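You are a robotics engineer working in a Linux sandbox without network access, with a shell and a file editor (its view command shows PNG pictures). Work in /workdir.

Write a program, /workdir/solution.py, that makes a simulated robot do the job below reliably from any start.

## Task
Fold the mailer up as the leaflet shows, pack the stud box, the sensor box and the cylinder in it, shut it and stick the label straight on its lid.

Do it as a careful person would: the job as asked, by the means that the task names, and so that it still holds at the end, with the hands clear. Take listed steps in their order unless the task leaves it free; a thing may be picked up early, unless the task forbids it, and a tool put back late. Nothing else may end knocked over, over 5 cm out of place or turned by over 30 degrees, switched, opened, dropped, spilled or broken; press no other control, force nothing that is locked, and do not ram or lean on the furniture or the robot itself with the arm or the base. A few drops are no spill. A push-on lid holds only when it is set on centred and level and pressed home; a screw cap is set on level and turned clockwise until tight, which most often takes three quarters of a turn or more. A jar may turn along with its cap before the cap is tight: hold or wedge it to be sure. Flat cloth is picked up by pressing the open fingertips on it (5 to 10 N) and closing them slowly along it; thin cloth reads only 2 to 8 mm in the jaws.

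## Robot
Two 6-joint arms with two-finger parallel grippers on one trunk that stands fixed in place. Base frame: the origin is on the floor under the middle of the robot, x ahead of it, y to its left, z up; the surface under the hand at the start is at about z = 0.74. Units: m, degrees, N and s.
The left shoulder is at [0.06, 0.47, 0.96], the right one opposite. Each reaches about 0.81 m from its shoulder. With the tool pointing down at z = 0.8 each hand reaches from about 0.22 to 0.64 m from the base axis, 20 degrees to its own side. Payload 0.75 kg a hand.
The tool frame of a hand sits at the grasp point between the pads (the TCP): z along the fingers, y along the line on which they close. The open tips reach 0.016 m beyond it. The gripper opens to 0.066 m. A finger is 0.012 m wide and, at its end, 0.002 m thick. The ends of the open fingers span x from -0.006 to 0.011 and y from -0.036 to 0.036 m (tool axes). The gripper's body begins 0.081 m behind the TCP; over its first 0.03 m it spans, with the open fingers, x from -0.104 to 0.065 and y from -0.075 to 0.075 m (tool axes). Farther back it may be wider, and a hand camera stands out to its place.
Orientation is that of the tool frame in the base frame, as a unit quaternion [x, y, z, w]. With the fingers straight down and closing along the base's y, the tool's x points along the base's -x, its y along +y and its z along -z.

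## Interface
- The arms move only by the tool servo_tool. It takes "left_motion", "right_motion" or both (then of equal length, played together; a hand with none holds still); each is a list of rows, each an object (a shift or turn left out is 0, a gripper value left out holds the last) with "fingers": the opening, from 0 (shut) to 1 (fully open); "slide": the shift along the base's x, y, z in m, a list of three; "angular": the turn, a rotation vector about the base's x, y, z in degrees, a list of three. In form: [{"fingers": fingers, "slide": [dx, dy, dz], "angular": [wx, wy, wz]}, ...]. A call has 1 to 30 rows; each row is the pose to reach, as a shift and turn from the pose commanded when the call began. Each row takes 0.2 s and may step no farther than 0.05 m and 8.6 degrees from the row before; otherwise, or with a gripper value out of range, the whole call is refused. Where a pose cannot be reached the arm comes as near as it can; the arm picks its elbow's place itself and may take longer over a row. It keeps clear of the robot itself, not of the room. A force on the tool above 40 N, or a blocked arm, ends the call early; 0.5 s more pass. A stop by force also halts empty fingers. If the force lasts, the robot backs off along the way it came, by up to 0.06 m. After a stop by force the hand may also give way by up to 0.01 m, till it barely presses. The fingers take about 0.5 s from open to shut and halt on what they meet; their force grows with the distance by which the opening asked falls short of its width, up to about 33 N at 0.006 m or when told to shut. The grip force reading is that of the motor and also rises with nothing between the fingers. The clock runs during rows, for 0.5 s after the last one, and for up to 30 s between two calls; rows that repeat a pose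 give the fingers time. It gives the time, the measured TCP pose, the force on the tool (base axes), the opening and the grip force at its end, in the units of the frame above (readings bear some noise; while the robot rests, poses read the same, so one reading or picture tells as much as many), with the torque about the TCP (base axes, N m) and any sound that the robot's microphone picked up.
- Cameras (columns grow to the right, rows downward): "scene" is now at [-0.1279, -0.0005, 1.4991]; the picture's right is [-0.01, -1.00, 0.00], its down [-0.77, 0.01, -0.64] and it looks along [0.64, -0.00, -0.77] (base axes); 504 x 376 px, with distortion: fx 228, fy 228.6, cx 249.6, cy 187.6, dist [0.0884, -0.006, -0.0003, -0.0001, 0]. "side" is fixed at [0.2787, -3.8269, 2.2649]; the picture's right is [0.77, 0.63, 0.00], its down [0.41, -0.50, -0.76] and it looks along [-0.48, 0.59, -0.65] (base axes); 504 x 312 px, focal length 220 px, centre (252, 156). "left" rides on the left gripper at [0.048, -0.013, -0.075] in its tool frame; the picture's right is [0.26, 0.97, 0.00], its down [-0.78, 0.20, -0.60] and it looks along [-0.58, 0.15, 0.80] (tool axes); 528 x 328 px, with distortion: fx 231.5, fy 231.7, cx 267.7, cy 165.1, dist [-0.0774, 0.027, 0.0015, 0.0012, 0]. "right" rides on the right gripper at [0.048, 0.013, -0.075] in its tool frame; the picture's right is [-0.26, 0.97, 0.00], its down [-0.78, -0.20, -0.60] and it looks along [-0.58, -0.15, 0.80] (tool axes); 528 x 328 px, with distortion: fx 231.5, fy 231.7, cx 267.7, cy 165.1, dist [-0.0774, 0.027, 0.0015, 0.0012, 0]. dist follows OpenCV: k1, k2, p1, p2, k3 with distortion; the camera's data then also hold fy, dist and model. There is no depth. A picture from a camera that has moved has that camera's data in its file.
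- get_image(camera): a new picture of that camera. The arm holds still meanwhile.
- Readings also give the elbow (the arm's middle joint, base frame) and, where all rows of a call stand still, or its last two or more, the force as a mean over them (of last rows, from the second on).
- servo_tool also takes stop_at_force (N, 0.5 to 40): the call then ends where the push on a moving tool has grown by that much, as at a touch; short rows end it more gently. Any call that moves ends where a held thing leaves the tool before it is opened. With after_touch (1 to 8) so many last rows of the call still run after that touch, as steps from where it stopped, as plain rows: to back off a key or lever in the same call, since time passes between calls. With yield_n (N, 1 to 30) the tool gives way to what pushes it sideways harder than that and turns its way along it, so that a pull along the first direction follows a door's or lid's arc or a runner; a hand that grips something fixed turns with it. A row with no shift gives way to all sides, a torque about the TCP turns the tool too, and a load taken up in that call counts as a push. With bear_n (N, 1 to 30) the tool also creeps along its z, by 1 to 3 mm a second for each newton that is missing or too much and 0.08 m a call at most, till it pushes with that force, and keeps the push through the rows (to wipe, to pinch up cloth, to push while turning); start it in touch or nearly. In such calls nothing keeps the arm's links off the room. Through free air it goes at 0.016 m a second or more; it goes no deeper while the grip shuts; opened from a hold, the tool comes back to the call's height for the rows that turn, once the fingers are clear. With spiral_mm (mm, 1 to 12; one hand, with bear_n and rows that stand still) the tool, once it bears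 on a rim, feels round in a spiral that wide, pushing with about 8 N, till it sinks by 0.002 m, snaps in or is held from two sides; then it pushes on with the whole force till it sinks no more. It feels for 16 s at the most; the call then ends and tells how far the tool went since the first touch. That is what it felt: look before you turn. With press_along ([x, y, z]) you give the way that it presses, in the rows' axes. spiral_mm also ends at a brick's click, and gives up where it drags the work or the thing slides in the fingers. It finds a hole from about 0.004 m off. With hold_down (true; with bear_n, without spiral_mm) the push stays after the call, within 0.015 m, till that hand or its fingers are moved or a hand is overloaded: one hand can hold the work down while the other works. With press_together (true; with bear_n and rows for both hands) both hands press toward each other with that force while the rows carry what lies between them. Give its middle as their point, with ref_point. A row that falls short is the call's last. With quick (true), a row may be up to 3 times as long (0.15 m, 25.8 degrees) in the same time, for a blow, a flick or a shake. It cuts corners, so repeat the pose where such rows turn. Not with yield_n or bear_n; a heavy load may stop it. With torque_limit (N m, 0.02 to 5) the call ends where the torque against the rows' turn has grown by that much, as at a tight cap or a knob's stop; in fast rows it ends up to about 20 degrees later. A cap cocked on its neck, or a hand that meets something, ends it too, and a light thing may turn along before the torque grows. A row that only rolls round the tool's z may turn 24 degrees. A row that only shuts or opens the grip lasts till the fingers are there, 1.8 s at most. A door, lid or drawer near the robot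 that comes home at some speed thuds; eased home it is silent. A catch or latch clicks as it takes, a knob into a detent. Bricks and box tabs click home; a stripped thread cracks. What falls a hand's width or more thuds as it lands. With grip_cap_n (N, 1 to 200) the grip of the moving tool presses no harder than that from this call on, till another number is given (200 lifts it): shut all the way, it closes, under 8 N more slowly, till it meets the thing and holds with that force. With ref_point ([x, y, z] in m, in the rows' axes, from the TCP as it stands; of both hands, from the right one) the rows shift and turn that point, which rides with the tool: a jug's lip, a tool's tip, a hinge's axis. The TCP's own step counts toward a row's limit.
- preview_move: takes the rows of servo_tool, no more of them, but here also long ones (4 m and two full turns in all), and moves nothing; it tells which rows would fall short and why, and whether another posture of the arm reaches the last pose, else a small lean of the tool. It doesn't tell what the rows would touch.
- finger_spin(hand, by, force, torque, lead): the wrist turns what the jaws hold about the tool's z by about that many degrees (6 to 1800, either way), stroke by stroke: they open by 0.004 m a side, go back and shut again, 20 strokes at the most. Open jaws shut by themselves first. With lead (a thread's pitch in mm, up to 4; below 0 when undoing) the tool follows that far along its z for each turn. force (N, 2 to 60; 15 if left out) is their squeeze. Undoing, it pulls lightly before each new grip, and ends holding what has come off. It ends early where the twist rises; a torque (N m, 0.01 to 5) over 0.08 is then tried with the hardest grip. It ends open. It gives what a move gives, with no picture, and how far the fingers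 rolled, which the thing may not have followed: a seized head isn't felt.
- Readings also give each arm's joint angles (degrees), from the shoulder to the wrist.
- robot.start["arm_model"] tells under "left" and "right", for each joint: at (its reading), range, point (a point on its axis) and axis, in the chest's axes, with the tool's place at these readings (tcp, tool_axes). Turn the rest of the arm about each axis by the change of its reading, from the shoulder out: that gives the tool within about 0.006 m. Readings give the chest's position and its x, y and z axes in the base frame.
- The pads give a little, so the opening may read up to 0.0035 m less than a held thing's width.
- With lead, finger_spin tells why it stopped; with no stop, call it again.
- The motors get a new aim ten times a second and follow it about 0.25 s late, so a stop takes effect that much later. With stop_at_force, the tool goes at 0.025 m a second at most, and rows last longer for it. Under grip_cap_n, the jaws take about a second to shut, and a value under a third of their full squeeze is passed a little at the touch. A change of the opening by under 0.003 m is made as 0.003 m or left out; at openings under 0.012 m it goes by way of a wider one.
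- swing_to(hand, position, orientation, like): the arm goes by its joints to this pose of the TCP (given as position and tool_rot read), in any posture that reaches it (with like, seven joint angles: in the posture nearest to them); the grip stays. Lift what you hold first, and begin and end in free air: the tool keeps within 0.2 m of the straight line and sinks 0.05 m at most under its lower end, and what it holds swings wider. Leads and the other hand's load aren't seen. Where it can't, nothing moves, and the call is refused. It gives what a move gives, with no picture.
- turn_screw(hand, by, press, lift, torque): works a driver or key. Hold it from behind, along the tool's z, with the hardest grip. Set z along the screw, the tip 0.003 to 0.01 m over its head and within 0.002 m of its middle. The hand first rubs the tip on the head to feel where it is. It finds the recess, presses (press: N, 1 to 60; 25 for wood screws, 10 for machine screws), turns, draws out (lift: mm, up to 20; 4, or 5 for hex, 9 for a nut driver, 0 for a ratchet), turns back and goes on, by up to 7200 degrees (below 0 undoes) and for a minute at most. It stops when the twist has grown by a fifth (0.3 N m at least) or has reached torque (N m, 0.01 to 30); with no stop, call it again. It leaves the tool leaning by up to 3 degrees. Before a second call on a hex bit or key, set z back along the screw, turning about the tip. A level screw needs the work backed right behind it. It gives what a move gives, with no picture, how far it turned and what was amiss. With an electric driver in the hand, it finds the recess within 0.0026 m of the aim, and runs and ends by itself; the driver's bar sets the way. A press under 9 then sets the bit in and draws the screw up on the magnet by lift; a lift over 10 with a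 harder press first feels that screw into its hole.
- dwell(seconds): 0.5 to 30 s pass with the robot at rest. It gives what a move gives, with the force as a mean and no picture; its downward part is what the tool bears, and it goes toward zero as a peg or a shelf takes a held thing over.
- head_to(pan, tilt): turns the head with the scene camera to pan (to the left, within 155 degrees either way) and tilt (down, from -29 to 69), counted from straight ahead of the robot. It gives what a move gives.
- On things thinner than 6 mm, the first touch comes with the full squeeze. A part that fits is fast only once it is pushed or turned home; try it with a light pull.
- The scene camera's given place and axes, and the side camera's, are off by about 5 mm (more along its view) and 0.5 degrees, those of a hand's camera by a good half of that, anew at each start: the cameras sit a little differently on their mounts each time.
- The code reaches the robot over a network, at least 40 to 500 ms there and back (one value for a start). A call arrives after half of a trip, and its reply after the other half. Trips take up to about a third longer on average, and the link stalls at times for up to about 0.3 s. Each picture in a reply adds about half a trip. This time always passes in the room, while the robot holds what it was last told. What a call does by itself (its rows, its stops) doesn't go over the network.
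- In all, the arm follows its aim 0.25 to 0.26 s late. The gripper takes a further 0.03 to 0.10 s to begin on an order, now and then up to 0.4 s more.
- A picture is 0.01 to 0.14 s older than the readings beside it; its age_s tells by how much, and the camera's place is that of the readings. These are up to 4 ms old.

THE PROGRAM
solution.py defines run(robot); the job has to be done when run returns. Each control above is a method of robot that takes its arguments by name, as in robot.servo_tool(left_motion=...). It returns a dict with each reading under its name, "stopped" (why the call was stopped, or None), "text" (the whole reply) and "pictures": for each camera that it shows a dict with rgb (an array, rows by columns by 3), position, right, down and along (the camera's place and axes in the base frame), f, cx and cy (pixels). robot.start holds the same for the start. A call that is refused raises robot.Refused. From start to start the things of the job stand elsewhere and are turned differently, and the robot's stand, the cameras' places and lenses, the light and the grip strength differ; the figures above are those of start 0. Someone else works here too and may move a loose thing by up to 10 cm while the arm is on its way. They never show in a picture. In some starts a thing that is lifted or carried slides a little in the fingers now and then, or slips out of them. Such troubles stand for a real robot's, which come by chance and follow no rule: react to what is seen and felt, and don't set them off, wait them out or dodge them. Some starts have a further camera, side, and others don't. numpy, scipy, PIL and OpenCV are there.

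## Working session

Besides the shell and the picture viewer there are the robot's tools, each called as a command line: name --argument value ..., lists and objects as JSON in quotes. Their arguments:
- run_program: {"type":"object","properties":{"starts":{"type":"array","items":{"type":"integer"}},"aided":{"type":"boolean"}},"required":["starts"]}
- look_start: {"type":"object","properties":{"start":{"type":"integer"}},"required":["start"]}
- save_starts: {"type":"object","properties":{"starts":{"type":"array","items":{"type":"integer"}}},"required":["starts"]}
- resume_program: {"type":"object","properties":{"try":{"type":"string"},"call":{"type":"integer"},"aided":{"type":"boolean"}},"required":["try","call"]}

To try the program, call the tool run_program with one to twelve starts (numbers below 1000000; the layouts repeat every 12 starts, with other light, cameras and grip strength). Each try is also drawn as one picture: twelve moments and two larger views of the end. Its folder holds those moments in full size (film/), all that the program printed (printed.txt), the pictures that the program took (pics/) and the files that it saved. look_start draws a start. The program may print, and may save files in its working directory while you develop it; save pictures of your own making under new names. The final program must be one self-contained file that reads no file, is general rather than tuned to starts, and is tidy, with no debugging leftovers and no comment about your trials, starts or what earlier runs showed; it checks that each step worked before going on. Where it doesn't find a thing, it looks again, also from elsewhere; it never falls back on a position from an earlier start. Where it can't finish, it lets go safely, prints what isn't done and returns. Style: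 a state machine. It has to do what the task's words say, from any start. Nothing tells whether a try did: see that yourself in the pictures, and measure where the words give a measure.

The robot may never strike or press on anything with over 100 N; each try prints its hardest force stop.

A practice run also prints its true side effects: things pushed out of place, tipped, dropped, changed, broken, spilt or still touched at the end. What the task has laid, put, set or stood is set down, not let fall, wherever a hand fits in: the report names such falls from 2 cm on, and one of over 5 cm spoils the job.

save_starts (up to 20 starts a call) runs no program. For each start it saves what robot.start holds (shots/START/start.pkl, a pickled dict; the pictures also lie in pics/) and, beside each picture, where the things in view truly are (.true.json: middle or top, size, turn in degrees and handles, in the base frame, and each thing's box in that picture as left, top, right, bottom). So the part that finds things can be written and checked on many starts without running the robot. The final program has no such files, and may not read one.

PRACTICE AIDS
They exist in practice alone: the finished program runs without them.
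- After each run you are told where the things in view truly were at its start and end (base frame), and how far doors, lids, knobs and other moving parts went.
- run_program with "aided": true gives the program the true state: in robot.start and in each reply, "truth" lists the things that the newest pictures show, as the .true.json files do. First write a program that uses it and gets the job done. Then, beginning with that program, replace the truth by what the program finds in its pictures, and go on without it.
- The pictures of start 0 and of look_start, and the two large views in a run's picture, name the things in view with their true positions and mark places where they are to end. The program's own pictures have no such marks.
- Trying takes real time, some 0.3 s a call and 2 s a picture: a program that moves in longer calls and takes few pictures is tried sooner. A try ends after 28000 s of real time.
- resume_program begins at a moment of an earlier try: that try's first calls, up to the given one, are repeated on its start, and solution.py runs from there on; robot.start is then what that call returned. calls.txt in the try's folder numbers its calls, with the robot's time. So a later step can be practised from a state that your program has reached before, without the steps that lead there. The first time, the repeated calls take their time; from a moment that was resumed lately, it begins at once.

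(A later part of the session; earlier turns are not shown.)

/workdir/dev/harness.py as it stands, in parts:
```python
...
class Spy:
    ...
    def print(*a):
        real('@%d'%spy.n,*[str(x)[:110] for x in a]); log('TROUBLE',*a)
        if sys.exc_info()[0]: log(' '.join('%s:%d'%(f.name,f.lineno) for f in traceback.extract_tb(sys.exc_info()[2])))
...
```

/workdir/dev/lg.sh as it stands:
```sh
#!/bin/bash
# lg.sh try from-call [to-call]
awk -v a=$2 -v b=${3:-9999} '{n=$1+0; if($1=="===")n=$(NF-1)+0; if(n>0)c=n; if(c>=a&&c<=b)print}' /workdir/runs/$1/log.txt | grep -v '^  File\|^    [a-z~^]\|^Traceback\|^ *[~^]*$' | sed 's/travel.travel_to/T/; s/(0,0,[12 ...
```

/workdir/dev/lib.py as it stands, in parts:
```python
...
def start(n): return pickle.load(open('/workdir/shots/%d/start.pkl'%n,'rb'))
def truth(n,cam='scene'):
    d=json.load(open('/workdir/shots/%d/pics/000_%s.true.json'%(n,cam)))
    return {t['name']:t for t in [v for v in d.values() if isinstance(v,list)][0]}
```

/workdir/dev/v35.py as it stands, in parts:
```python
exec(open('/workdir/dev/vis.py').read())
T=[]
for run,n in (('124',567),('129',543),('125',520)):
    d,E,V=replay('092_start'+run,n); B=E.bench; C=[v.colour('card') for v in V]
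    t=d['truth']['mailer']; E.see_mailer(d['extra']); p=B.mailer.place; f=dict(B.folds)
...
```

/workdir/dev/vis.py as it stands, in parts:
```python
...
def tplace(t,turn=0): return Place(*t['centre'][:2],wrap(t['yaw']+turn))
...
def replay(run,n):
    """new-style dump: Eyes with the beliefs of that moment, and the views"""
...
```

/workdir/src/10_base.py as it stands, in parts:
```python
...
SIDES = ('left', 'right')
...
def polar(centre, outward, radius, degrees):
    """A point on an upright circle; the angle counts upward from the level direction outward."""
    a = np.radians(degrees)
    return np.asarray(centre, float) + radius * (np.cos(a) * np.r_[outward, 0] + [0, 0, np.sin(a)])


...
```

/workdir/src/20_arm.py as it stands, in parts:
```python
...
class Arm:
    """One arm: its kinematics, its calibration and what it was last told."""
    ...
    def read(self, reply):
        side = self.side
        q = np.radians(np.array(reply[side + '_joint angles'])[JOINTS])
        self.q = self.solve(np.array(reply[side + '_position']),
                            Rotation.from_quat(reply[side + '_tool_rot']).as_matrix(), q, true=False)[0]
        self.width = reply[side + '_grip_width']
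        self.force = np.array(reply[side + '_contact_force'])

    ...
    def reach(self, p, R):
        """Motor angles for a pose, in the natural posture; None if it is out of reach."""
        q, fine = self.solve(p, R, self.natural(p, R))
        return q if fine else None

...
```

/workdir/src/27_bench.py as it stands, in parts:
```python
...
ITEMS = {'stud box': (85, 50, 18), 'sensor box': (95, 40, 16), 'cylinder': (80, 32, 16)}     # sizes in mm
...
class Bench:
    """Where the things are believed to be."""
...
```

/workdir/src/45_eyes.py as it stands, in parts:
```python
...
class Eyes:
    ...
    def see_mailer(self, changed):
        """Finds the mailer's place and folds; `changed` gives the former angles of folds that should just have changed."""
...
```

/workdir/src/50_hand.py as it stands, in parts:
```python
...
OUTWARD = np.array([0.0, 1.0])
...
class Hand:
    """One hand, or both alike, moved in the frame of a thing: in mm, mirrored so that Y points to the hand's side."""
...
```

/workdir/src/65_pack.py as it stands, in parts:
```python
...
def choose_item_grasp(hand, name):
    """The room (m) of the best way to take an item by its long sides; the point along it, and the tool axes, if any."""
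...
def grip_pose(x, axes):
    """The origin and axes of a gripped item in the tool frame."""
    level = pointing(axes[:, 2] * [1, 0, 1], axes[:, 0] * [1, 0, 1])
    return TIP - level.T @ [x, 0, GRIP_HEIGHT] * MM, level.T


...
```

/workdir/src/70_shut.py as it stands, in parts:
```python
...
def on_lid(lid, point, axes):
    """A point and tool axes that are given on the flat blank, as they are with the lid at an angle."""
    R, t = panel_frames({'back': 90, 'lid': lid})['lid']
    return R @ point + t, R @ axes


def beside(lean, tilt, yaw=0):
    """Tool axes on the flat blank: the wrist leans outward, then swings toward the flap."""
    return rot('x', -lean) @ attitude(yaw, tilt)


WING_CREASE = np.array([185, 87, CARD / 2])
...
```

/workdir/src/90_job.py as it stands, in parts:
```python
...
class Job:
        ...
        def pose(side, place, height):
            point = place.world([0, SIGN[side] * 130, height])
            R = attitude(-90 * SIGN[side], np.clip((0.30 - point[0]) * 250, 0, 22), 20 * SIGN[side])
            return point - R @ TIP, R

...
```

View /workdir/pics/a.png

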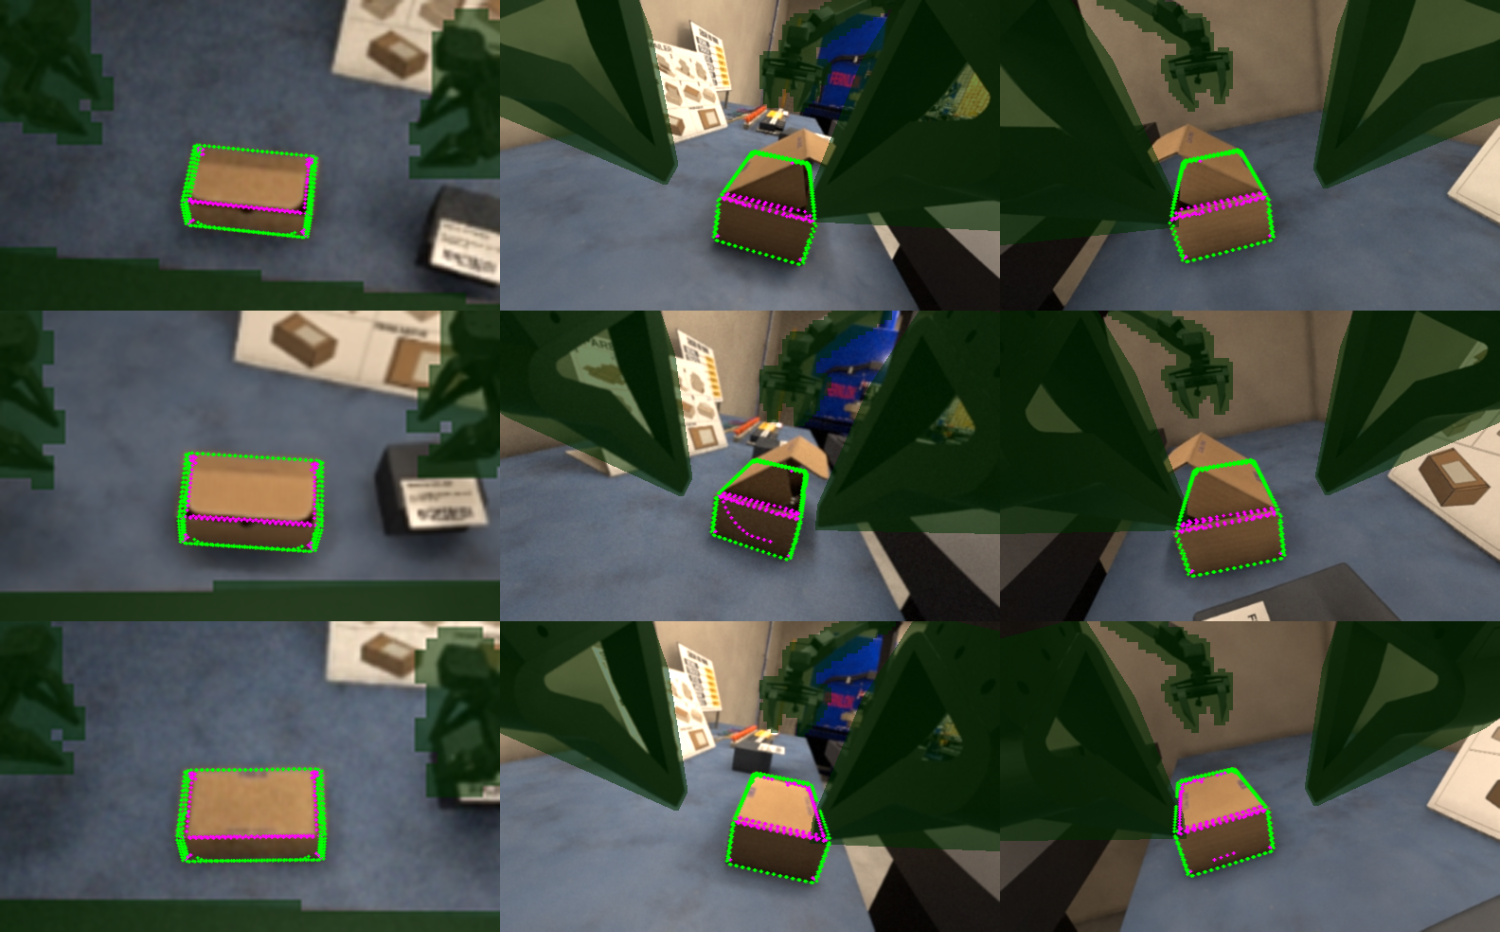

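```bash
cd /workdir && cat dev/lib.py; cat > dev/c9.py <<'E'
exec(open('/workdir/dev/vis.py').read())
np.set_printoptions(precision=0,suppress=True,linewidth=200)
for run,n in (('120',543),('123',551),('124',526)):
    d,E,V=replay('092_start'+run,n); E.see_mailer(d['extra']); B=E.bench
    class H:
        arms=d['A']
        def __getitem__(s,k): return s.arms[k]
    lid=B.folds['lid']; print(run,B.mailer.place,lid)
    for s in SIDES:
        h=Hand(H(),B,B.mailer,s); print(s,np.degrees(h.arm.limits).T.round() if run=='120' else '')
        for a in (20,40,60,70,82):
            st=on_lid(lid, polar(WING_CREASE, OUTWARD, 20, a), beside(65 if a==20 else 90-a, 12)); q=h.arm.reach(*h.pose(*st)); print('  ',a,None if q is None else np.degrees(q))
E
python3 dev/c9.py
```

```text
import glob,pickle,json,sys
for f in sorted(glob.glob('/workdir/src/*.py')): exec(compile(open(f).read(),f,'exec'))
np.set_printoptions(precision=1, suppress=True, linewidth=200)
def start(n): return pickle.load(open('/workdir/shots/%d/start.pkl'%n,'rb'))
def truth(n,cam='scene'):
    d=json.load(open('/workdir/shots/%d/pics/000_%s.true.json'%(n,cam)))
    return {t['name']:t for t in [v for v in d.values() if isinstance(v,list)][0]}
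120 (0.3544, 0.0855, -0.7) -44.81748330706141
left [[-175. -104.    2. -175. -105. -175.]
 [ 175.   70.  178.  175.  126.  175.]]
   20 [ 14.  29. 114.  92.  54. -96.]
   40 [ 21.  20. 120.  94.  36. -89.]
   60 [ 33.  14. 121.  67.  10. -49.]
   70 [ 39.  14. 118. -11.  10.  35.]
   82 [ 45.  16. 111. -37.  25.  67.]
right [[-175. -104.    2. -175. -105. -175.]
 [ 175.   70.  178.  175.  126.  175.]]
   20 [ 36.  37.  98. 101.  39. -85.]
   40 [ 43.  31. 100.  93.  19. -69.]
   60 [ 51.  30.  93. -12.  14.  45.]
   70 [ 55.  33.  86. -29.  28.  65.]
   82 [ 59.  39.  74. -34.  46.  72.]
123 (0.3569, 0.0811, 0.6) -40.78240891041983
left 
   20 [  15.   27.  118.   95.   54. -102.]
   40 [ 22.  19. 124. 102.  34. -99.]
   60 [ 35.  13. 124.  96.   6. -79.]
   70 [ 41.  13. 120. -47.   9.  71.]
   82 [ 47.  16. 114. -51.  26.  82.]
right 
   20 [ 36.  37.  98. 105.  39. -90.]
   40 [ 43.  31. 101. 104.  18. -80.]
   60 [ 52.  30.  95. -23.  10.  56.]
   70 [ 56.  32.  89. -36.  25.  72.]
   82 [ 60.  37.  77. -38.  43.  78.]
124 (0.3546, 0.0876, 0.5) -49.29981726123011
left 
   20 [ 13.  30. 112.  89.  58. -89.]
   40 [ 20.  21. 118.  88.  40. -79.]
   60 [ 31.  15. 117.  52.  17. -31.]
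   70 [ 37.  15. 114.   1.  18.  26.]
   82 [ 43.  18. 108. -26.  32.  58.]
right 
   20 [ 36.  39.  94.  93.  39. -76.]
   40 [ 42.  33.  96.  79.  22. -55.]
   60 [50. 32. 89.  2. 18. 29.]
   70 [ 54.  35.  81. -18.  30.  52.]
   82 [ 58.  41.  69. -26.  48.  63.]
```

```bash
cd /workdir && grep "  item" runs/092_start121/log.txt | head -20; n=$(grep -m1 -B12 'out of reach' runs/092_start121/log.txt | cut -c1-230); echo "$n"; python3 - <<'E'
exec(open('/workdir/dev/lib.py').read())
for k in range(12):
    t=truth(k)
    print(k,[(n[:3],np.round(t[n]['centre'][:2],3).tolist(),round(t[n]['yaw'])) for n in ITEMS if n in t])
E
```

```text
  item 35 sensor box 3 (0.4315, 0.2553, 4.0) true(-1,-0,8,a0.0,t0)
  item 35 stud box 3 (0.4430, 0.3412, -29.1) true(-2,-1,9,a0.1,t0)
  item 35 cylinder 3 (0.2088, 0.3734, -55.6) true(0,1,8,a-0.4,t0)
  item 37 sensor box 1 (0.4309, 0.2569, 4.5) true(-0,-2,8,a-0.5,t0)
  item 52 sensor box 1 (0.4322, 0.2773, 3.2) true(0,-2,8,a-0.2,t0)
  item 65 stud box 1 (0.4410, 0.3438, -28.4) true(1,-2,9,a-0.6,t0)
  item 78 stud box 1 (0.4608, 0.3799, -28.2) true(2,-1,9,a0.2,t0)
  item 80 sensor box 1 (0.4324, 0.2774, 2.8) true(0,-2,8,a0.2,t0)
  item 91 sensor box 1 (0.5842, 0.3188, 3.1) true(0,-2,8,a-0.1,t0)
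  item 459 stud box 1 (0.4603, 0.3799, -28.5) true(2,-1,9,a0.5,t0)
  item 476 stud box 1 (0.3624, 0.0768, 1.7) true(0,-1,9,a0.3,t0)
  item 478 sensor box 1 (0.5847, 0.3189, 3.0) true(-0,-2,8,a0.0,t0)
  item 497 sensor box 1 (0.3612, 0.1345, 2.6) true(0,-2,8,a-0.6,t0)
  item 499 cylinder 1 (0.2084, 0.3748, -55.7) true(2,0,8,a-0.3,t0)
  item 513 cylinder 1 (0.2077, 0.3749, -56.1) true(2,1,8,a0.1,t0)
  item 527 cylinder 1 (0.2083, 0.3749, -55.7) true(2,0,8,a-0.3,t0)
  item 541 cylinder 1 (0.2085, 0.3750, -55.7) true(2,0,8,a-0.3,t0)
  item 555 cylinder 1 (0.2082, 0.3747, -56.0) true(2,1,8,a0.0,t0)
  item 569 cylinder 1 (0.2083, 0.3747, -55.9) true(2,1,8,a-0.1,t0)
484 step.pack m(2,1,1,a-0,t0)  | l(233,233,37)e(1,2,-1)f(-1,1,-3)w39
487 SEE (0.3580, 0.0814, 1.3)  ; m(2,1,1,a-0,t0)  | 
488 step.pack m(2,1,1,a-0,t0)  | l(4,52,95)e(0,0,0)f(-4,5,-1)w39
  held sensor box [-0.9  2.1]
490 step.pack m(2,1,1,a-0,t0)  | l(6,53,33)e(1,1,-1)f(0,0,1)w39
494 step.pack m(2,1,1,a-0,t0)  | l(5,54,14)e(-0,2,0)f(1,-1,1)w39
495 release_item.grip m(2,0,1,a-0,t0)  | l(5,54,14)e(0,2,0)f(-3,1,2)w47
496 release_item.back_off m(2,0,1,a-0,t0)  | l(3,33,97)e(-2,-0,1)f(-1,1,-2)w47
  item 497 sensor box 1 (0.3612, 0.1345, 2.6) true(0,-2,8,a-0.6,t0)
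=== pack call 497 t=913
498 travel.travel_to m(2,0,1,a-0,t0)  | l(-136,287,84)e(-0,1,2)f(4,-2,-1)w66
  item 499 cylinder 1 (0.2084, 0.3748, -55.7) true(2,0,8,a-0.3,t0)
   [500] left hand out of reach, approached as far as the arm can: row 3 (row 3: the arm would meet the robot's body; short by 0.006 m and 0.0 degrees)
0 [('stu', [0.405, 0.331], 165), ('sen', [0.588, 0.24], -63), ('cyl', [0.439, 0.439], 104)]
1 [('stu', [0.446, 0.344], 151), ('sen', [0.436, 0.257], -176), ('cyl', [0.215, 0.376], -56)]
2 [('stu', [0.233, 0.347], -79), ('sen', [0.373, 0.317], -90), ('cyl', [0.52, 0.319], 50)]
3 [('stu', [0.332, 0.475], 17), ('sen', [0.39, 0.316], 6), ('cyl', [0.604, 0.239], -170)]
4 [('stu', [0.257, 0.369], -54), ('sen', [0.321, 0.484], 52), ('cyl', [0.541, 0.376], -81)]
5 [('stu', [0.568, 0.302], 151), ('sen', [0.306, 0.442], 177), ('cyl', [0.535, 0.471], -60)]
6 [('stu', [0.276, 0.437], -68), ('sen', [0.507, 0.457], -5), ('cyl', [0.37, 0.335], 152)]
7 [('stu', [0.356, 0.418], 167), ('sen', [0.47, 0.433], -75), ('cyl', [0.462, 0.315], 156)]
8 [('stu', [0.286, 0.408], -96), ('sen', [0.374, 0.439], 115), ('cyl', [0.496, 0.471], -9)]
9 [('stu', [0.487, 0.424], -35), ('sen', [0.281, 0.397], -134), ('cyl', [0.52, 0.246], -135)]
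10 [('stu', [0.335, 0.349], -84), ('sen', [0.548, 0.226], 166), ('cyl', [0.428, 0.443], 1)]
11 [('stu', [0.276, 0.355], -68), ('sen', [0.373, 0.356], -68), ('cyl', [0.478, 0.301], -88)]
```

```bash
cd /workdir && cat dev/dry.py | head -70; cat > dev/c10.py <<'E'
exec(open('/workdir/dev/vis.py').read())
for k in range(12):
    t=truth(k); st=start(k); A={s:Arm(st,s) for s in SIDES}; B=Bench()
    class H:
        arms=A
        def __getitem__(s,k): return s.arms[k]
    for n in ITEMS: B.items[n].place=tplace(t[n])
    o=[]
    for n in ITEMS:
        h=Hand(H(),B,B.items[n],'left'); r,x,ax=choose_item_grasp(h,n)
        g=grip_pose(x,ax); o.append('%s room %.0f x%d lean %.0f roll %.0f'%(n[:3],r*1000,x,np.degrees(np.arctan(g[1][2,0]/g[1][0,0])),np.degrees(np.arcsin(ax[1,2]))))
    print(k,' | '.join(o))
E
python3 dev/c10.py
```

```text
"""dry run of the states: reach, deck and hand-hand gaps, with no robot"""
exec(open('/workdir/dev/lib.py').read())
import traceback,collections
class R:
    def __init__(s,n): s.start=start(n)
class Eyes:
    def __init__(s,h,b): s.h,s.b=h,b
    def shoot(s,n): return None
    def calibrate(s,v): pass
    def see_mailer(s,c): pass
    def posed(s,p): pass
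    def find_blank(s,v): t=CTX['truth']['mailer']; return Place(*t['centre'][:2],t['yaw']+90)
    def find_label(s,v,around=None,*a): return around or Place(*LABELS[CTX['n']%12],.075)
    def find_held(s,*a): return 0,0
    def find_item(s,n,v,around=None):
        if around: return around
        t=next(truth(k,c)[n] for k in range(CTX['n']%12,32,12) for c in('scene','left','right') if n in truth(k,c)); return Place(*t['centre'][:2],wrap(t['yaw'],180))
MAILER.refine=lambda f,p,*a:p
R.Refused=KeyboardInterrupt
WARN=collections.defaultdict(list); CTX={}
def who(): return '.'.join([f.name for f in traceback.extract_stack()[:-2] if f.name not in('play','stay','<lambda>','go','move','shift','trace','sweep','travel','travel_to')][-2:])
def width():
    for f in traceback.walk_stack(None):
        if f[0].f_code.co_name=='take_item': return ITEMS[f[0].f_locals['name']][1]*MM
        if f[0].f_code.co_name=='take_label': return 0.0005
    return .005
def fplay(self,plans,fingers=None,loads=None,**o):
    b=CTX['job'].bench; B=b.blocks(['bench','label',*PANELS,*ITEMS]); n=max(map(len,plans.values())); S={}
    for h in SIDES:
        a=self[h]; plan=np.array(plans.get(h,[a.q])); plan=plan[(np.arange(n)*len(plan))//n]
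        if fingers and h in fingers: a.width=max(np.atleast_1d(fingers[h])[-1],width())
        S[h]=a.spheres(plan,a.width)
        if h in plans:
            g=gaps(*S[h],B).min((0,1))
            for k,x in zip(B,g):
                if x<.006: WARN[(who(),h,k)].append(x*1000)
            m=np.degrees(np.minimum(plan-a.limits[:,0],a.limits[:,1]-plan).min(0)); 
            if m.min()<8: WARN[(who(),h,'joint%d'%m.argmin())].append(m.min())
            if np.degrees(plan[:,2].min())<30: WARN[(who(),h,'elbow')].append(np.degrees(plan[:,2].min()))
            if np.degrees(np.abs(plan[:,4]).min())<10: WARN[(who(),h,'wrist0')].append(np.degrees(np.abs(plan[:,4]).min()))
            a.q=a.goal=plan[-1].copy()
    g=(np.linalg.norm(S['left'][0][:,:,None]-S['right'][0][:,None],axis=-1)-S['left'][1][:,None]-S['right'][1]).min()
    if g<.012: WARN[(who(),'both','gap')].append(g*1000)
    self.clicks+=1; CTX['t']+=.2*n+1
def fallows(self,side,qs):
    P=Place(0,0,0); return gaps(*self[side].spheres(np.array(qs)-self[side].cal[:6],.026),dict(a=block(P,((-300,142),(-900,900),(0,160))),b=block(P,((0,168),(-550,-390),(0,160))))).min()>0
Hands.allows=fallows; Hands.play=fplay; Hands.dwell=lambda s,t:None
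def make(n,rng,at):
    job=Job(R(n)); CTX.update(job=job,t=0,n=n,truth=truth(n))
    for h in SIDES:
        a=job.hands[h]; a.cal[:6]=np.radians(rng.uniform(-1,1,6)*[1,1,1,4,4,4]); a.q=a.goal=a.reach(*rest_pose(h))
    job.bench.feeder=job.bench.label.place=Place(*LABELS[n%12],.075)
    job.mailer.place=at(job).shifted(*rng.uniform(-1,1,3)*[.008,.016,4]); return job
def lab(n):
    for k in range(n,32,12):
        for c in('scene','right'):
            t=truth(k,c).get('label')
            if t: return (*t['centre'][:2],wrap(t['yaw']+90))
LABELS=[lab(n) for n in range(12)]
def dry(states,at,folds={},N=24,pre=None):
    WARN.clear(); fails=collections.Counter()
    for i in range(N):
        job=make(i%12,np.random.default_rng(i),at); job.folds.update(folds)
        if pre: pre(job,i)
        try:
            for s in states: getattr(job,s)()
        except Trouble as e:
            fails[(' '.join('%s:%d'%(f.name,f.lineno) for f in traceback.extract_tb(e.__traceback__)[1:4]),str(e)[:28])]+=1
    print(states,'t=%.0f'%CTX['t'])
    for k,v in fails.items(): print('  FAIL',v,k)
0 stu room 12 x0 lean 0 roll 0 | sen room 12 x0 lean -0 roll 0 | cyl room 12 x0 lean 0 roll 0
1 stu room 12 x0 lean 0 roll 0 | sen room 12 x0 lean 0 roll 0 | cyl room 3 x12 lean 12 roll -11
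2 stu room 5 x0 lean -0 roll -11 | sen room 12 x0 lean -0 roll 0 | cyl room 12 x0 lean -0 roll 0
3 stu room 12 x0 lean -0 roll 0 | sen room 12 x0 lean -0 roll 0 | cyl room 10 x0 lean -12 roll 0
4 stu room 12 x0 lean -0 roll 0 | sen room 12 x0 lean -0 roll 0 | cyl room 12 x0 lean -0 roll 0
5 stu room 12 x0 lean 0 roll 0 | sen room 12 x0 lean 0 roll 0 | cyl room 12 x0 lean -0 roll 0
6 stu room 12 x0 lean -0 roll 0 | sen room 12 x0 lean -0 roll 0 | cyl room 12 x0 lean 0 roll 0
7 stu room 12 x0 lean 0 roll 0 | sen room 12 x0 lean -0 roll 0 | cyl room 12 x0 lean 0 roll 0
8 stu room 12 x0 lean 0 roll 0 | sen room 12 x0 lean 0 roll 0 | cyl room 12 x0 lean -0 roll 0
9 stu room 12 x0 lean -0 roll 0 | sen room 12 x0 lean 0 roll 0 | cyl room 12 x0 lean 0 roll 0
10 stu room 12 x0 lean -0 roll 0 | sen room 12 x0 lean 0 roll 0 | cyl room 12 x0 lean -0 roll 0
11 stu room 12 x0 lean -0 roll 0 | sen room 12 x0 lean -0 roll 0 | cyl room 12 x0 lean -0 roll 0
```

```bash
cd /workdir && n=$(grep -m1 '=== front wall' runs/092_start128/log.txt | awk '{print $5}'); W=210 dev/lg.sh 092_start128 $((n-30)) $((n+95)) | grep -v "stops so far\|let_go\|^[0-9]* T " | head -60
```

```text
101 step.back_wall m(2,-1,1,a1,t0) ba=131 Lw=-0 li=-68 | l(58,88,134)e(14,2,13)f(14,0,5)w2
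104 back_wall.crease_back_wall m(2,-5,1,a2,t0)  | l(50,84,134)e(6,-2,13)f(3,-0,5)w2
105 back_wall.crease_back_wall m(2,-5,2,a2,t0) Lbe=-5 li=-74 Rbe=-5 | l(46,85,128)e(10,-1,18)f(9,-3,19)w2
107 back_wall.crease_back_wall m(1,-4,1,a1,t0) Lbe=-15 li=-81 Rbe=-15 | l(55,85,123)e(3,-1,6)f(-3,2,4)w2
108 back_wall.crease_back_wall m(-1,-5,2,a1,t0) Lbe=-9 li=-52 Rbe=-9 | l(121,85,128)e(1,-1,5)f(-8,2,3)w2
109 crease_back_wall.grip m(-1,-4,1,a-0,t0) li=-48 | l(121,87,125)e(2,1,2)f(-3,1,1)w45
110 back_wall.crease_back_wall m(-1,-3,1,a1,t0) ba=79 | l(124,170,127)e(0,0,-0)f(9,-3,-1)w45
115 SEE (0.3177, 0.0562, 2.3) ba:80 li:-47 Lbe:-9 Rbe:-9 ; m(1,0,1,a-0,t0)  | 
=== move up call 115 t=198
116 bring_to.travel_to m(1,0,1,a-0,t0)  | l(-1,131,54)e(-1,1,4)f(-3,4,2)w0
117 bring_to.travel_to m(1,0,1,a-0,t0)  | r(1,-127,54)e(1,3,4)f(-3,-4,1)w0
118 move_up.bring_to m(1,0,1,a-0,t0)  | l(-1,131,15)e(-1,1,3)f(0,-1,1)w0 r(-0,-127,15)e(-0,3,3)f(1,1,1)w0
122 move_up.bring_to m(1,0,1,a-0,t0)  | l(-0,130,5)e(-0,0,1)f(-5,4,4)w0 r(0,-130,5)e(0,-0,1)f(0,-1,6)w0
123 bring_to.press m(1,0,1,a-0,t0)  | l(0,130,5)e(0,0,1)f(-7,5,14)w0 r(0,-130,5)e(0,-0,1)f(0,3,14)w0
124 move_up.bring_to m(87,-1,2,a-2,t0)  | l(95,132,5)e(1,2,1)f(-9,2,12)w0 r(85,-133,5)e(5,-3,1)f(-7,-4,10)w0
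131 SEE (0.4057, 0.0589, 0.4)  ; m(0,-1,2,a-0,t0)  | 
=== move up call 131 t=221
=== front wall call 131 t=221
133 hold_down.pin m(0,-1,2,a-0,t0)  | r(7,-70,15)e(-2,2,3)f(-4,-3,2)w0
137 hold_down.pin m(0,-1,1,a-0,t0)  | r(10,-71,7)e(1,1,3)f(-4,-2,2)w0
138 pin.press m(1,0,1,a-0,t0)  | r(10,-70,7)e(1,2,3)f(7,1,22)w0
141 SEE (0.4065, 0.0591, 0.7)  ; m(0,0,1,a-1,t0)  | 
143 lift_front_wall.lift_edge m(-1,0,1,a-1,t0)  | l(-103,-54,11)e(2,-1,-2)f(1,-1,1)w42
147 lift_front_wall.lift_edge m(-1,0,1,a-1,t0)  | l(-105,-53,7)e(-0,-0,3)f(0,0,15)w42
148 lift_front_wall.lift_edge m(-1,0,1,a-1,t0)  | l(-95,-51,7)e(3,2,3)f(-15,9,11)w44
149 lift_front_wall.lift_edge m(0,0,1,a-1,t0)  | l(-94,-50,8)e(3,2,-1)f(-12,-0,-3)w44
150 lift_front_wall.lift_edge m(2,0,1,a-2,t0) fr=77 | l(-43,-46,53)e(-3,7,-13)f(-8,8,3)w42
151 lift.lift_front_wall m(2,0,1,a-2,t0) fr=37 | l(-94,-55,74)e(-0,-2,0)f(1,-3,-2)w42
154 SEE (0.4116, 0.0600, -0.9) fr:37 ; m(-3,-1,1,a-0,t0)  | 
157 front_wall.pin m(-2,0,1,a-0,t0)  | r(24,-113,16)e(-0,-1,4)f(-2,-1,2)w18
161 front_wall.pin m(-1,1,2,a-0,t0)  | r(24,-112,7)e(0,0,3)f(-4,-5,9)w18
162 pin.press m(0,2,2,a-0,t0)  | r(26,-111,7)e(2,1,3)f(1,-1,20)w18
164 sweep.sweep m(0,2,2,a-0,t0)  | l(-83,-71,27)e(-1,1,-1)f(-3,6,1)w62
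165 sweep.sweep m(0,2,2,a-1,t0) fr=126 | l(-17,-67,49)e(-1,2,-1)f(-5,6,4)w18
   [166] stopped in row 4 (right hand): the force on the tool passed its limit at 40 N (the readings are from after the stop); the commanded pose is now the measured one
167 sweep.sweep m(7,0,1,a-1,t0) fr=142 Lfe=-9 Rfe=-10 | l(-2,-69,39)e(-1,-0,8)f(-9,2,19)w18 r(30,-113,7)e(6,-1,3)f(1,1,1)w18
169 sweep.sweep m(4,3,1,a-2,t0) fr=88 | l(-77,-63,107)e(-3,3,-5)f(3,-4,-2)w43
176 SEE (0.4143, 0.0645, -2.6) fr:88 Lfe:-12 Rfe:-11 ; m(2,-1,1,a-0,t0)  | 
=== right ears call 176 t=298
178 hold_down.pin m(-0,-1,1,a1,t0) fr=79 | l(-14,33,9)e(-4,0,-3)f(1,-0,3)w54
181 hold_down.pin m(-0,-1,1,a1,t0)  | l(-8,33,7)e(2,-0,3)f(-1,3,1)w54
182 pin.press m(-0,-1,1,a1,t0)  | l(-7,32,5)e(3,-1,1)f(3,2,20)w54
185 SEE (0.4151, 0.0655, -1.9) fr:78 ; m(-1,-2,1,a-0,t0)  | 
187 fold_ears.fold_ear m(-0,-1,1,a1,t0) ba=55 Lbe=-7 li=-48 Rbe=-7 Rw=-4 | r(117,-107,61)e(21,14,37)f(-5,-4,2)w0
188 fold_ears.fold_ear m(-0,-1,1,a1,t0) ba=59 Rw=-1 | r(57,-48,73)e(21,14,36)f(-3,-5,2)w0
190 fold_ears.fold_ear m(-0,-1,1,a1,t0)  | r(49,-148,124)e(20,13,33)f(4,3,-2)w0
194 SEE (0.4156, 0.0654, -1.2) ba:57 Rbe:-4/-7 ; m(-1,-1,1,a0,t0)  | 
196 fold_ears.fold_ear m(0,-1,1,a1,t0) ba=47 Rw=-5 | r(123,-111,51)e(22,11,38)f(-5,-5,2)w0
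197 fold_ears.fold_ear m(0,-1,1,a1,t0) ba=59 Rw=-1 | r(66,-48,76)e(20,14,36)f(-4,-4,1)w0
199 fold_ears.fold_ear m(0,-1,1,a1,t0)  | r(58,-148,129)e(19,14,33)f(3,4,-3)w0
203 SEE (0.4166, 0.0661, -0.1) ba:57 Rbe:-3/-6 ; m(-1,-2,1,a0,t0)  | 
205 fold_ears.fold_ear m(0,-1,1,a1,t0) ba=48 li=-51 Rw=-6 | r(125,-111,51)e(24,10,38)f(-5,-5,2)w0
206 fold_ears.fold_ear m(0,-1,1,a1,t0) ba=59 Rw=-1 | r(67,-48,77)e(21,14,36)f(-4,-4,2)w0
208 fold_ears.fold_ear m(0,-1,1,a1,t0)  | r(58,-146,129)e(19,15,33)f(5,3,-2)w0
212 SEE (0.4174, 0.0667, 0.7) ba:57 Rbe:-4 ; m(-1,-1,1,a0,t0)  | 
TROUBLE right ears: the right back ear does not stay in
step:2169 right_ears:1960 fold_ears:1778
223 SEE (0.4159, 0.0646, 1.2) fr:78 ba:58 li:-47 Lfe:-12 Rfe:-12 ; m(-0,-1,1,a-0,t0)  | 
=== right ears call 223 t=382
225 hold_down.pin m(-0,-1,1,a-0,t0)  | l(-10,32,15)e(-0,-1,3)f(2,-2,2)w54
```

```bash
cd /workdir && cat runs/09*/log.txt runs/08*/log.txt | grep '^   \[' | sed 's/^ *\[[0-9]*\] //; s/[0-9][0-9.]*/N/g' | sort | uniq -c | sort -rn | cut -c1-220; for r in 120:410 124:388 126:395; do echo "-- $r"; W=200 dev/lg.sh 092_start${r%:*} $((${r#*:}-8)) $((${r#*:}+9)) | grep -v "stops so far"; done
```

```text
   1769 stops so far: N, the hardest at N N
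     48 every row is in reach
     35 heard: click, click
     16 stopped in row N (left hand): the force on the tool passed its limit at N N (the readings are from after the stop); the commanded pose is now the measured one
     10 stopped in row N (right hand): the force on the tool passed its limit at N N (the readings are from after the stop); the commanded pose is now the measured one
     10 right hand would fall short: row N, N, N, N, N, N, N (row N: the arm would meet the robot's body; short by N m and N degrees; no clear posture reaches the last p
      6 stopped in row N (left hand): the held thing left the tool; the commanded pose is now the measured one
      6 left hand out of reach, approached as far as the arm can: row N (row N: the arm would meet the robot's body; short by N m and N degrees)
      5 stopped in row N (right hand): the held thing left the tool; the commanded pose is now the measured one
      3 right hand would fall short: row N, N, N, N, N, N, N, N (row N: the arm would meet the robot's body; short by N m and N degrees; no clear posture reaches the last
      3 right hand would fall short: row N, N, N, N, N, N, N (row N: the arm would meet the robot's body; short by N m and N degrees; no clear posture reaches the last po
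      3 right hand would fall short: row N, N, N, N, N (row N: the arm would meet the robot's body; short by N m and N degrees; no clear posture reaches the last pose fro
      2 the left wrist leant on something, up to N N
      2 right hand would fall short: row N, N, N, N, N (row N: the arm would meet the robot's body; short by N m and N degrees; no clear posture reaches the last pose fr
      2 right hand out of reach, approached as far as the arm can: row N (row N: the arm can't take that pose from this posture; short by N m and N degrees)
      1 right hand would fall short: row N, N, N, N, N, N, N, N (row N: the arm would meet the robot's body; short by N m and N degrees; no clear posture reaches the las
      1 right hand would fall short: row N, N, N, N, N, N (row N: the arm would meet the robot's body; short by N m and N degrees; no clear posture reaches the last pose
      1 right hand would fall short: row N, N, N, N (row N: the arm would meet the robot's body; short by N m and N degrees; no clear posture reaches the last pose from h
      1 right hand would fall short: row N, N, N (row N: the arm would meet the robot's body; short by N m and N degrees; no clear posture reaches the last pose from here
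      1 right hand would fall short: row N, N (row N: the arm would meet the robot's body; short by N m and N degrees; no clear posture reaches the last pose from here; it
      1 right hand would fall short: row N, N (row N: the arm would meet the robot's body; short by N m and N degrees; no clear posture reaches the last pose from here; i
      1 right hand would fall short: row N (row N: the arm would meet the robot's body; short by N m and N degrees; no clear posture reaches the last pose from here; it d
-- 120:410
402 T m(3,-0,1,a1,t0)  | r(-2,-222,157)e(-1,3,7)f(1,0,2)w66
405 SEE (0.3561, 0.1282, 0.5) Ro:48 Rt:26 Ri:6 ; m(1,-0,1,a0,t0)  | 
=== right lock call 405 t=687
406 T m(1,-1,1,a0,t0)  | r(-0,-197,126)e(-1,1,2)f(4,5,-1)w20
407 lock_side.raise_side_wall m(1,-1,1,a0,t0)  | r(-0,-192,69)e(-1,1,5)f(2,1,2)w20
408 raise_side_wall.sweep m(2,-0,1,a0,t0) Rbe=90 Ri=16 Ro=90 Rt=50 | r(3,-90,72)e(2,-0,10)f(-5,-11,7)w25
409 roll_side_wall.sweep m(5,5,1,a1,t0) Ri=23 Rt=72 | r(9,-79,66)e(9,5,36)f(-9,-20,23)w33
   [410] stopped in row 4 (right hand): the force on the tool passed its limit at 40 N (the readings are from after the stop); the commanded pose is now the measured one
410 squeeze_side_wall.sweep m(5,5,1,a1,t0) Rbe=92 | l(2,100,35)e(2,7,0)f(-2,3,6)w9 r(10,-76,66)e(-0,0,-0)f(-1,-2,8)w37
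TROUBLE right lock: a move was cut short (stopped in row 4 (right hand): the force on the tool passed its limit at 40 N (the readings are from after the stop); the commanded pose is now the measured o
step:2169 right_lock:2004 lock_side:1809 squeeze_side_wall:1364 sweep:1090 play:1074 played:2311 play:309 send:345
411 let_go.relax m(9,8,5,a0,t2) Rbe=89 | l(8,103,42)e(6,3,6)f(1,-2,-6)w9
412 let_go.grip m(9,8,1,a-1,t0) Ro=87 | l(9,103,45)e(7,3,9)f(2,-2,-2)w34
413 let_go.back_off m(9,8,1,a-1,t0)  | l(-3,100,113)e(10,-0,10)f(0,1,-3)w34
414 let_go.relax m(9,8,1,a-1,t0)  | r(11,-77,66)e(0,-0,-0)f(4,11,2)w39
415 let_go.grip m(10,15,1,a-1,t0) Ro=89 | r(12,-77,66)e(1,-0,-0)f(3,8,0)w64
416 let_go.back_off m(5,37,1,a-6,t0) Rbe=85 Ri=11 Ro=51 Rt=39 | r(-9,-80,128)e(-2,-1,-6)f(-0,-1,-3)w64
417 T m(5,37,1,a-6,t0)  | l(9,227,162)e(7,2,12)f(4,-1,-0)w66
418 T m(5,37,1,a-6,t0)  | r(-1,-225,148)e(1,-0,-2)f(0,1,3)w64
-- 124:388
380 T m  | r(-5,-224,155)e(-2,1,5)f(3,4,-1)w66
383 SEE (0.3562, 0.1118, 0.6) Ro:50 Rt:31 !Ri:25/10 ; m(-0,0,1,a0,t0)  | 
=== right lock call 383 t=763
384 T m(-0,0,1,a0,t0)  | r(-0,-197,128)e(-1,2,4)f(4,4,-2)w20
385 lock_side.raise_side_wall m(-0,0,1,a0,t0)  | r(-1,-191,69)e(-2,2,5)f(1,1,2)w20
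386 raise_side_wall.sweep m(1,1,1,a0,t0) Ri=34 Ro=90 Rt=38 | r(2,-90,71)e(1,-0,9)f(-6,-14,9)w25
387 roll_side_wall.sweep m(4,3,1,a2,t0) Ri=47 Rt=53 | r(8,-82,64)e(8,3,35)f(-11,-23,26)w34
   [388] stopped in row 3 (right hand): the force on the tool passed its limit at 40 N (the readings are from after the stop); the commanded pose is now the measured one
388 squeeze_side_wall.sweep m(6,5,1,a2,t0) Ri=49 | l(3,100,35)e(4,5,-0)f(-2,3,5)w9 r(10,-81,64)e(-0,-0,0)f(2,3,7)w33
TROUBLE right lock: a move was cut short (stopped in row 3 (right hand): the force on the tool passed its limit at 40 N (the readings are from after the stop); the commanded pose is now the measured o
step:2169 right_lock:2004 lock_side:1809 squeeze_side_wall:1364 sweep:1090 play:1074 played:2311 play:309 send:345
389 let_go.relax m(8,7,2,a1,t0) Ro=87 | l(7,103,35)e(4,3,0)f(-0,-2,-1)w9
390 let_go.grip m(8,7,1,a1,t0)  | l(8,104,35)e(5,4,1)f(-2,1,-1)w34
391 let_go.back_off m(8,7,1,a1,t0)  | l(-2,98,113)e(9,-2,10)f(0,0,-3)w34
392 let_go.relax m(8,7,1,a1,t0)  | r(10,-81,65)e(-0,-0,0)f(4,7,1)w36
393 let_go.grip m(8,12,1,a1,t0)  | r(10,-81,65)e(-0,-0,0)f(3,4,-0)w60
394 let_go.back_off m(4,30,1,a-3,t0) Ri=27 Ro=51 Rt=27 | r(-9,-83,127)e(-2,0,-6)f(-1,-1,-2)w61
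395 T m(4,30,1,a-3,t0)  | l(11,223,159)e(9,-2,9)f(4,-2,-2)w66
396 T m(4,30,1,a-3,t0)  | r(-3,-226,145)e(-1,-1,-5)f(3,4,0)w66
-- 126:395
387 T m(1,-0,1,a0,t0)  | r(-2,-224,155)e(0,1,5)f(4,5,-1)w66
390 SEE (0.3578, 0.1130, 0.9) Ro:50 Rt:27 Ri:20/14 ; m(0,1,1,a0,t0)  | 
=== right lock call 390 t=695
391 T m(0,1,1,a0,t0)  | r(2,-197,129)e(1,1,5)f(2,2,-2)w20
392 lock_side.raise_side_wall m(0,1,1,a0,t0)  | r(1,-193,70)e(0,1,6)f(0,1,2)w20
393 raise_side_wall.sweep m(0,1,1,a0,t0) Rbe=90 Ri=34 Ro=90 Rt=38 | r(4,-89,73)e(2,1,11)f(-5,-11,7)w25
394 roll_side_wall.sweep m(2,2,1,a1,t0) Rbe=92 Ri=46 Rt=55 | r(10,-81,67)e(10,4,38)f(-10,-21,24)w32
   [395] stopped in row 4 (right hand): the force on the tool passed its limit at 40 N (the readings are from after the stop); the commanded pose is now the measured one
395 squeeze_side_wall.sweep m(3,4,1,a1,t0) Rbe=96 | l(-0,99,32)e(1,4,-3)f(-2,2,4)w9 r(12,-77,67)e(-0,-0,-0)f(-0,-0,5)w36
TROUBLE right lock: a move was cut short (stopped in row 4 (right hand): the force on the tool passed its limit at 40 N (the readings are from after the stop); the commanded pose is now the measured o
step:2169 right_lock:2004 lock_side:1809 squeeze_side_wall:1364 sweep:1090 play:1074 played:2311 play:309 send:345
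396 let_go.relax m(5,4,2,a1,t0) Rbe=89 | l(2,101,33)e(2,2,1)f(-2,1,-1)w9
397 let_go.grip m(5,4,1,a1,t0)  | l(3,102,33)e(4,3,1)f(-1,1,-1)w34
398 let_go.back_off m(5,4,1,a1,t0)  | l(-6,96,108)e(8,-3,7)f(1,0,-5)w34
399 let_go.relax m(5,4,1,a1,t0) Rt=53 | r(13,-77,68)e(0,0,0)f(3,6,-1)w39
400 let_go.grip m(5,12,1,a0,t0)  | r(13,-77,68)e(0,0,0)f(4,6,1)w64
401 let_go.back_off m(5,66,1,a-8,t0) Ri=26 Rt=26 | r(-7,-79,131)e(-2,-0,-5)f(2,4,-1)w64
402 T m(5,66,1,a-8,t0) Rbe=85 Ro=51 | l(10,224,158)e(7,-1,8)f(4,-2,-1)w66
403 T m(5,66,1,a-8,t0)  | r(-5,-226,146)e(-1,-1,-4)f(1,1,1)w64
```

```bash
cd /workdir && for s in 120 121 122 123 124 125 126 127 129 130 131; do echo "-- $s"; awk '/=== right lock/{p=1} /=== pack/{p=0} p' runs/092_start$s/log.txt | grep "raise_side_wall.sweep\|roll_side_wall.sweep\|squeeze_side_wall.sweep" | sed 's/_side_wall.sweep//' | cut -c1-130;  awk '/=== right lock/{exit} {print}' runs/092_start$s/log.txt | grep -o "\b\(ba\|fr\|Rbe\|Rfe\)=[-0-9]*" | awk -F= '{a[$1]=$2} END{for(k in a) printf "%s=%s ",k,a[k]; print ""}'; done
```

```text
-- 120
408 raise m(2,-0,1,a0,t0) Rbe=90 Ri=16 Ro=90 Rt=50 | r(3,-90,72)e(2,-0,10)f(-5,-11,7)w25
409 roll m(5,5,1,a1,t0) Ri=23 Rt=72 | r(9,-79,66)e(9,5,36)f(-9,-20,23)w33
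410 squeeze m(5,5,1,a1,t0) Rbe=92 | l(2,100,35)e(2,7,0)f(-2,3,6)w9 r(10,-76,66)e(-0,0,-0)f(-1,-2,8)w37
434 raise m(1,-1,1,a-0,t0) Rbe=90 Ri=18 Ro=90 Rt=72 | r(2,-92,63)e(1,-3,1)f(-5,-9,6)w25
435 roll m(2,-0,1,a1,t0) Ri=47 Rt=99 | r(6,-87,33)e(6,-3,3)f(-3,-11,5)w31
436 squeeze m(2,-0,1,a1,t0) Ri=51 | r(4,-85,20)e(4,-2,3)f(-3,-9,6)w35
437 squeeze m(3,2,1,a1,t0) Li=92 Ri=109 Rt=72 | r(6,-96,20)e(6,-1,3)f(3,3,1)w9
ba=87 Rfe=86 fr=89 Rbe=85 
-- 121
425 raise m(0,-2,1,a-1,t0) Rbe=90 Rfe=90 Ri=29 Ro=90 Rt=59 | r(2,-91,65)e(1,-1,3)f(-3,-7,4)w25
426 roll m(1,-1,1,a-1,t0) Ri=45 Rt=99 | r(3,-85,35)e(3,-1,5)f(-3,-8,4)w32
427 squeeze m(1,-1,1,a-1,t0) Ri=49 | r(3,-83,23)e(3,-0,6)f(-3,-9,6)w36
428 squeeze m(3,1,1,a0,t0) Ri=110 Rt=70 | r(4,-95,24)e(4,0,7)f(3,5,1)w8
ba=87 Rfe=86 fr=89 Rbe=85 
-- 122
415 raise m(0,-1,1,a0,t0) Ri=30 Ro=90 Rt=47 | r(3,-91,70)e(1,-1,8)f(-7,-14,8)w25
416 roll m(1,-1,1,a0,t0) Ri=48 Rt=93 | r(6,-86,40)e(6,-1,10)f(-2,-11,6)w32
417 squeeze m(1,-1,1,a0,t0) Ri=45 Rt=97 | r(6,-83,32)e(6,-0,15)f(-1,-11,10)w36
418 squeeze m(1,1,1,a0,t0) Ri=106 Rt=74 | r(7,-95,30)e(7,0,13)f(5,5,4)w8
ba=87 Rfe=86 fr=88 Rbe=85 
-- 123
433 raise m(1,-0,1,a1,t0) Rbe=90 Rfe=90 Ri=14 Ro=90 Rt=61 | r(3,-90,69)e(2,-0,7)f(-6,-17,7)w26
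434 roll m(1,-0,1,a1,t0) Ri=40 Rt=99 | r(8,-85,40)e(8,-0,11)f(-2,-12,7)w31
435 squeeze m(1,-0,1,a1,t0) Ri=44 | r(7,-82,28)e(7,1,11)f(0,-7,9)w37
436 squeeze m(0,-0,2,a-0,t0) Ri=94 Rt=76 | r(5,-93,25)e(5,2,8)f(2,1,-1)w16
ba=87 Rfe=86 fr=90 Rbe=85 
-- 124
386 raise m(1,1,1,a0,t0) Ri=34 Ro=90 Rt=38 | r(2,-90,71)e(1,-0,9)f(-6,-14,9)w25
387 roll m(4,3,1,a2,t0) Ri=47 Rt=53 | r(8,-82,64)e(8,3,35)f(-11,-23,26)w34
388 squeeze m(6,5,1,a2,t0) Ri=49 | l(3,100,35)e(4,5,-0)f(-2,3,5)w9 r(10,-81,64)e(-0,-0,0)f(2,3,7)w33
412 raise m(0,-1,1,a1,t0) Ri=43 Ro=90 Rt=55 | r(1,-92,62)e(-0,-3,-1)f(-5,-11,6)w25
413 roll m(1,-0,1,a1,t0) Ri=66 Rt=82 | r(2,-88,30)e(2,-3,0)f(-3,-10,6)w32
414 squeeze m(1,-0,1,a1,t0)  | r(2,-85,19)e(2,-2,2)f(-3,-10,8)w36
415 squeeze m(3,3,1,a1,t0) Ri=111 Rt=69 | r(5,-96,19)e(5,-1,2)f(5,8,1)w8
ba=87 Rfe=86 fr=89 Rbe=85 
-- 125
366 raise m(1,-0,1,a0,t0) Rbe=90 Ri=29 Ro=90 Rt=54 | r(5,-90,66)e(3,-1,4)f(-6,-13,7)w26
367 roll m(1,-0,1,a0,t0) Ri=42 Rt=99 | r(7,-86,36)e(7,-1,6)f(-2,-9,5)w32
368 squeeze m(1,-0,1,a0,t0) Ri=47 | r(5,-84,24)e(5,-1,7)f(-3,-11,7)w36
369 squeeze m(3,2,1,a0,t0) Ri=106 Rt=74 | r(7,-96,24)e(7,-1,7)f(-1,-1,0)w8
ba=87 Rfe=86 fr=89 Rbe=85 
-- 126
393 raise m(0,1,1,a0,t0) Rbe=90 Ri=34 Ro=90 Rt=38 | r(4,-89,73)e(2,1,11)f(-5,-11,7)w25
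394 roll m(2,2,1,a1,t0) Rbe=92 Ri=46 Rt=55 | r(10,-81,67)e(10,4,38)f(-10,-21,24)w32
395 squeeze m(3,4,1,a1,t0) Rbe=96 | l(-0,99,32)e(1,4,-3)f(-2,2,4)w9 r(12,-77,67)e(-0,-0,-0)f(-0,-0,5)w36
420 raise m(1,-1,1,a1,t0) Rbe=90 Ri=45 Ro=90 Rt=56 | r(1,-91,63)e(-0,-1,1)f(-4,-8,7)w25
421 roll m(2,-1,1,a1,t0) Ri=69 Rt=82 | r(1,-86,29)e(1,-1,0)f(-2,-9,4)w31
422 squeeze m(2,-1,1,a1,t0) Rt=86 | r(2,-84,18)e(2,-1,1)f(-3,-8,4)w35
423 squeeze m(3,2,1,a1,t0) Ri=110 Rt=70 | r(4,-95,17)e(4,1,0)f(2,5,-1)w8
ba=87 Rfe=86 fr=90 Rbe=85 
-- 127
386 raise m(1,-0,1,a1,t0) Rbe=90 Rfe=90 Ri=29 Ro=90 Rt=46 | r(3,-91,70)e(2,-1,8)f(-6,-13,8)w25
387 roll m(2,1,1,a2,t0) Ri=43 Rt=96 | r(9,-86,41)e(9,-1,12)f(-4,-14,6)w31
388 squeeze m(2,1,1,a2,t0) Ri=45 Rt=99 | r(8,-84,29)e(8,-1,12)f(-4,-14,9)w35
389 squeeze m(2,4,1,a2,t0) Ri=110 Rt=70 | r(9,-94,30)e(9,1,13)f(6,4,4)w8
ba=87 Rfe=87 fr=89 Rbe=86 
-- 129
374 raise m(0,-1,1,a-1,t0) Rbe=90 Ri=31 Ro=90 Rt=57 | r(4,-91,66)e(2,-1,3)f(-6,-13,8)w25
375 roll m(1,0,1,a0,t0) Ri=50 Rt=98 | r(4,-87,35)e(4,-2,5)f(-4,-13,6)w29
376 squeeze m(1,0,1,a0,t0)  | r(4,-82,22)e(5,1,5)f(-1,-3,7)w36
377 squeeze m(2,2,1,a0,t0) Ri=107 Rt=73 | r(6,-95,24)e(6,1,7)f(4,4,2)w8
ba=87 Rfe=87 fr=90 Rbe=85 
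-- 130
413 raise m(1,-1,1,a-0,t0) Rbe=90 Ri=7 Ro=90 Rt=74 | r(-0,-91,66)e(-1,-1,4)f(-3,-9,4)w25
414 roll m(2,-1,1,a-0,t0) Ri=47 Rt=99 | r(1,-86,34)e(1,-1,5)f(-3,-8,5)w30
415 squeeze m(2,-0,1,a-0,t0) Ri=51 | r(0,-84,22)e(0,-1,5)f(-3,-10,6)w34
416 squeeze m(3,2,1,a-0,t0) Ri=110 Rt=70 | r(3,-94,23)e(3,1,6)f(2,3,-2)w8
ba=87 Rfe=90 fr=90 Rbe=85 
-- 131
405 raise m(1,-1,1,a-0,t0) Rbe=90 Rfe=90 Ri=14 Ro=90 Rt=70 | r(2,-91,65)e(1,-1,3)f(-3,-6,3)w25
406 roll m(1,-1,1,a-0,t0) Ri=45 Rt=99 | r(4,-85,34)e(4,-1,5)f(-3,-9,4)w32
407 squeeze m(1,-1,1,a-0,t0) Ri=47 | r(4,-83,24)e(4,0,7)f(-1,-8,6)w37
408 squeeze m(1,-0,1,a-0,t0) Ri=97 Rt=75 | r(4,-93,26)e(4,2,9)f(5,5,2)w15
ba=88 Rfe=86 fr=89 Rbe=86 
```

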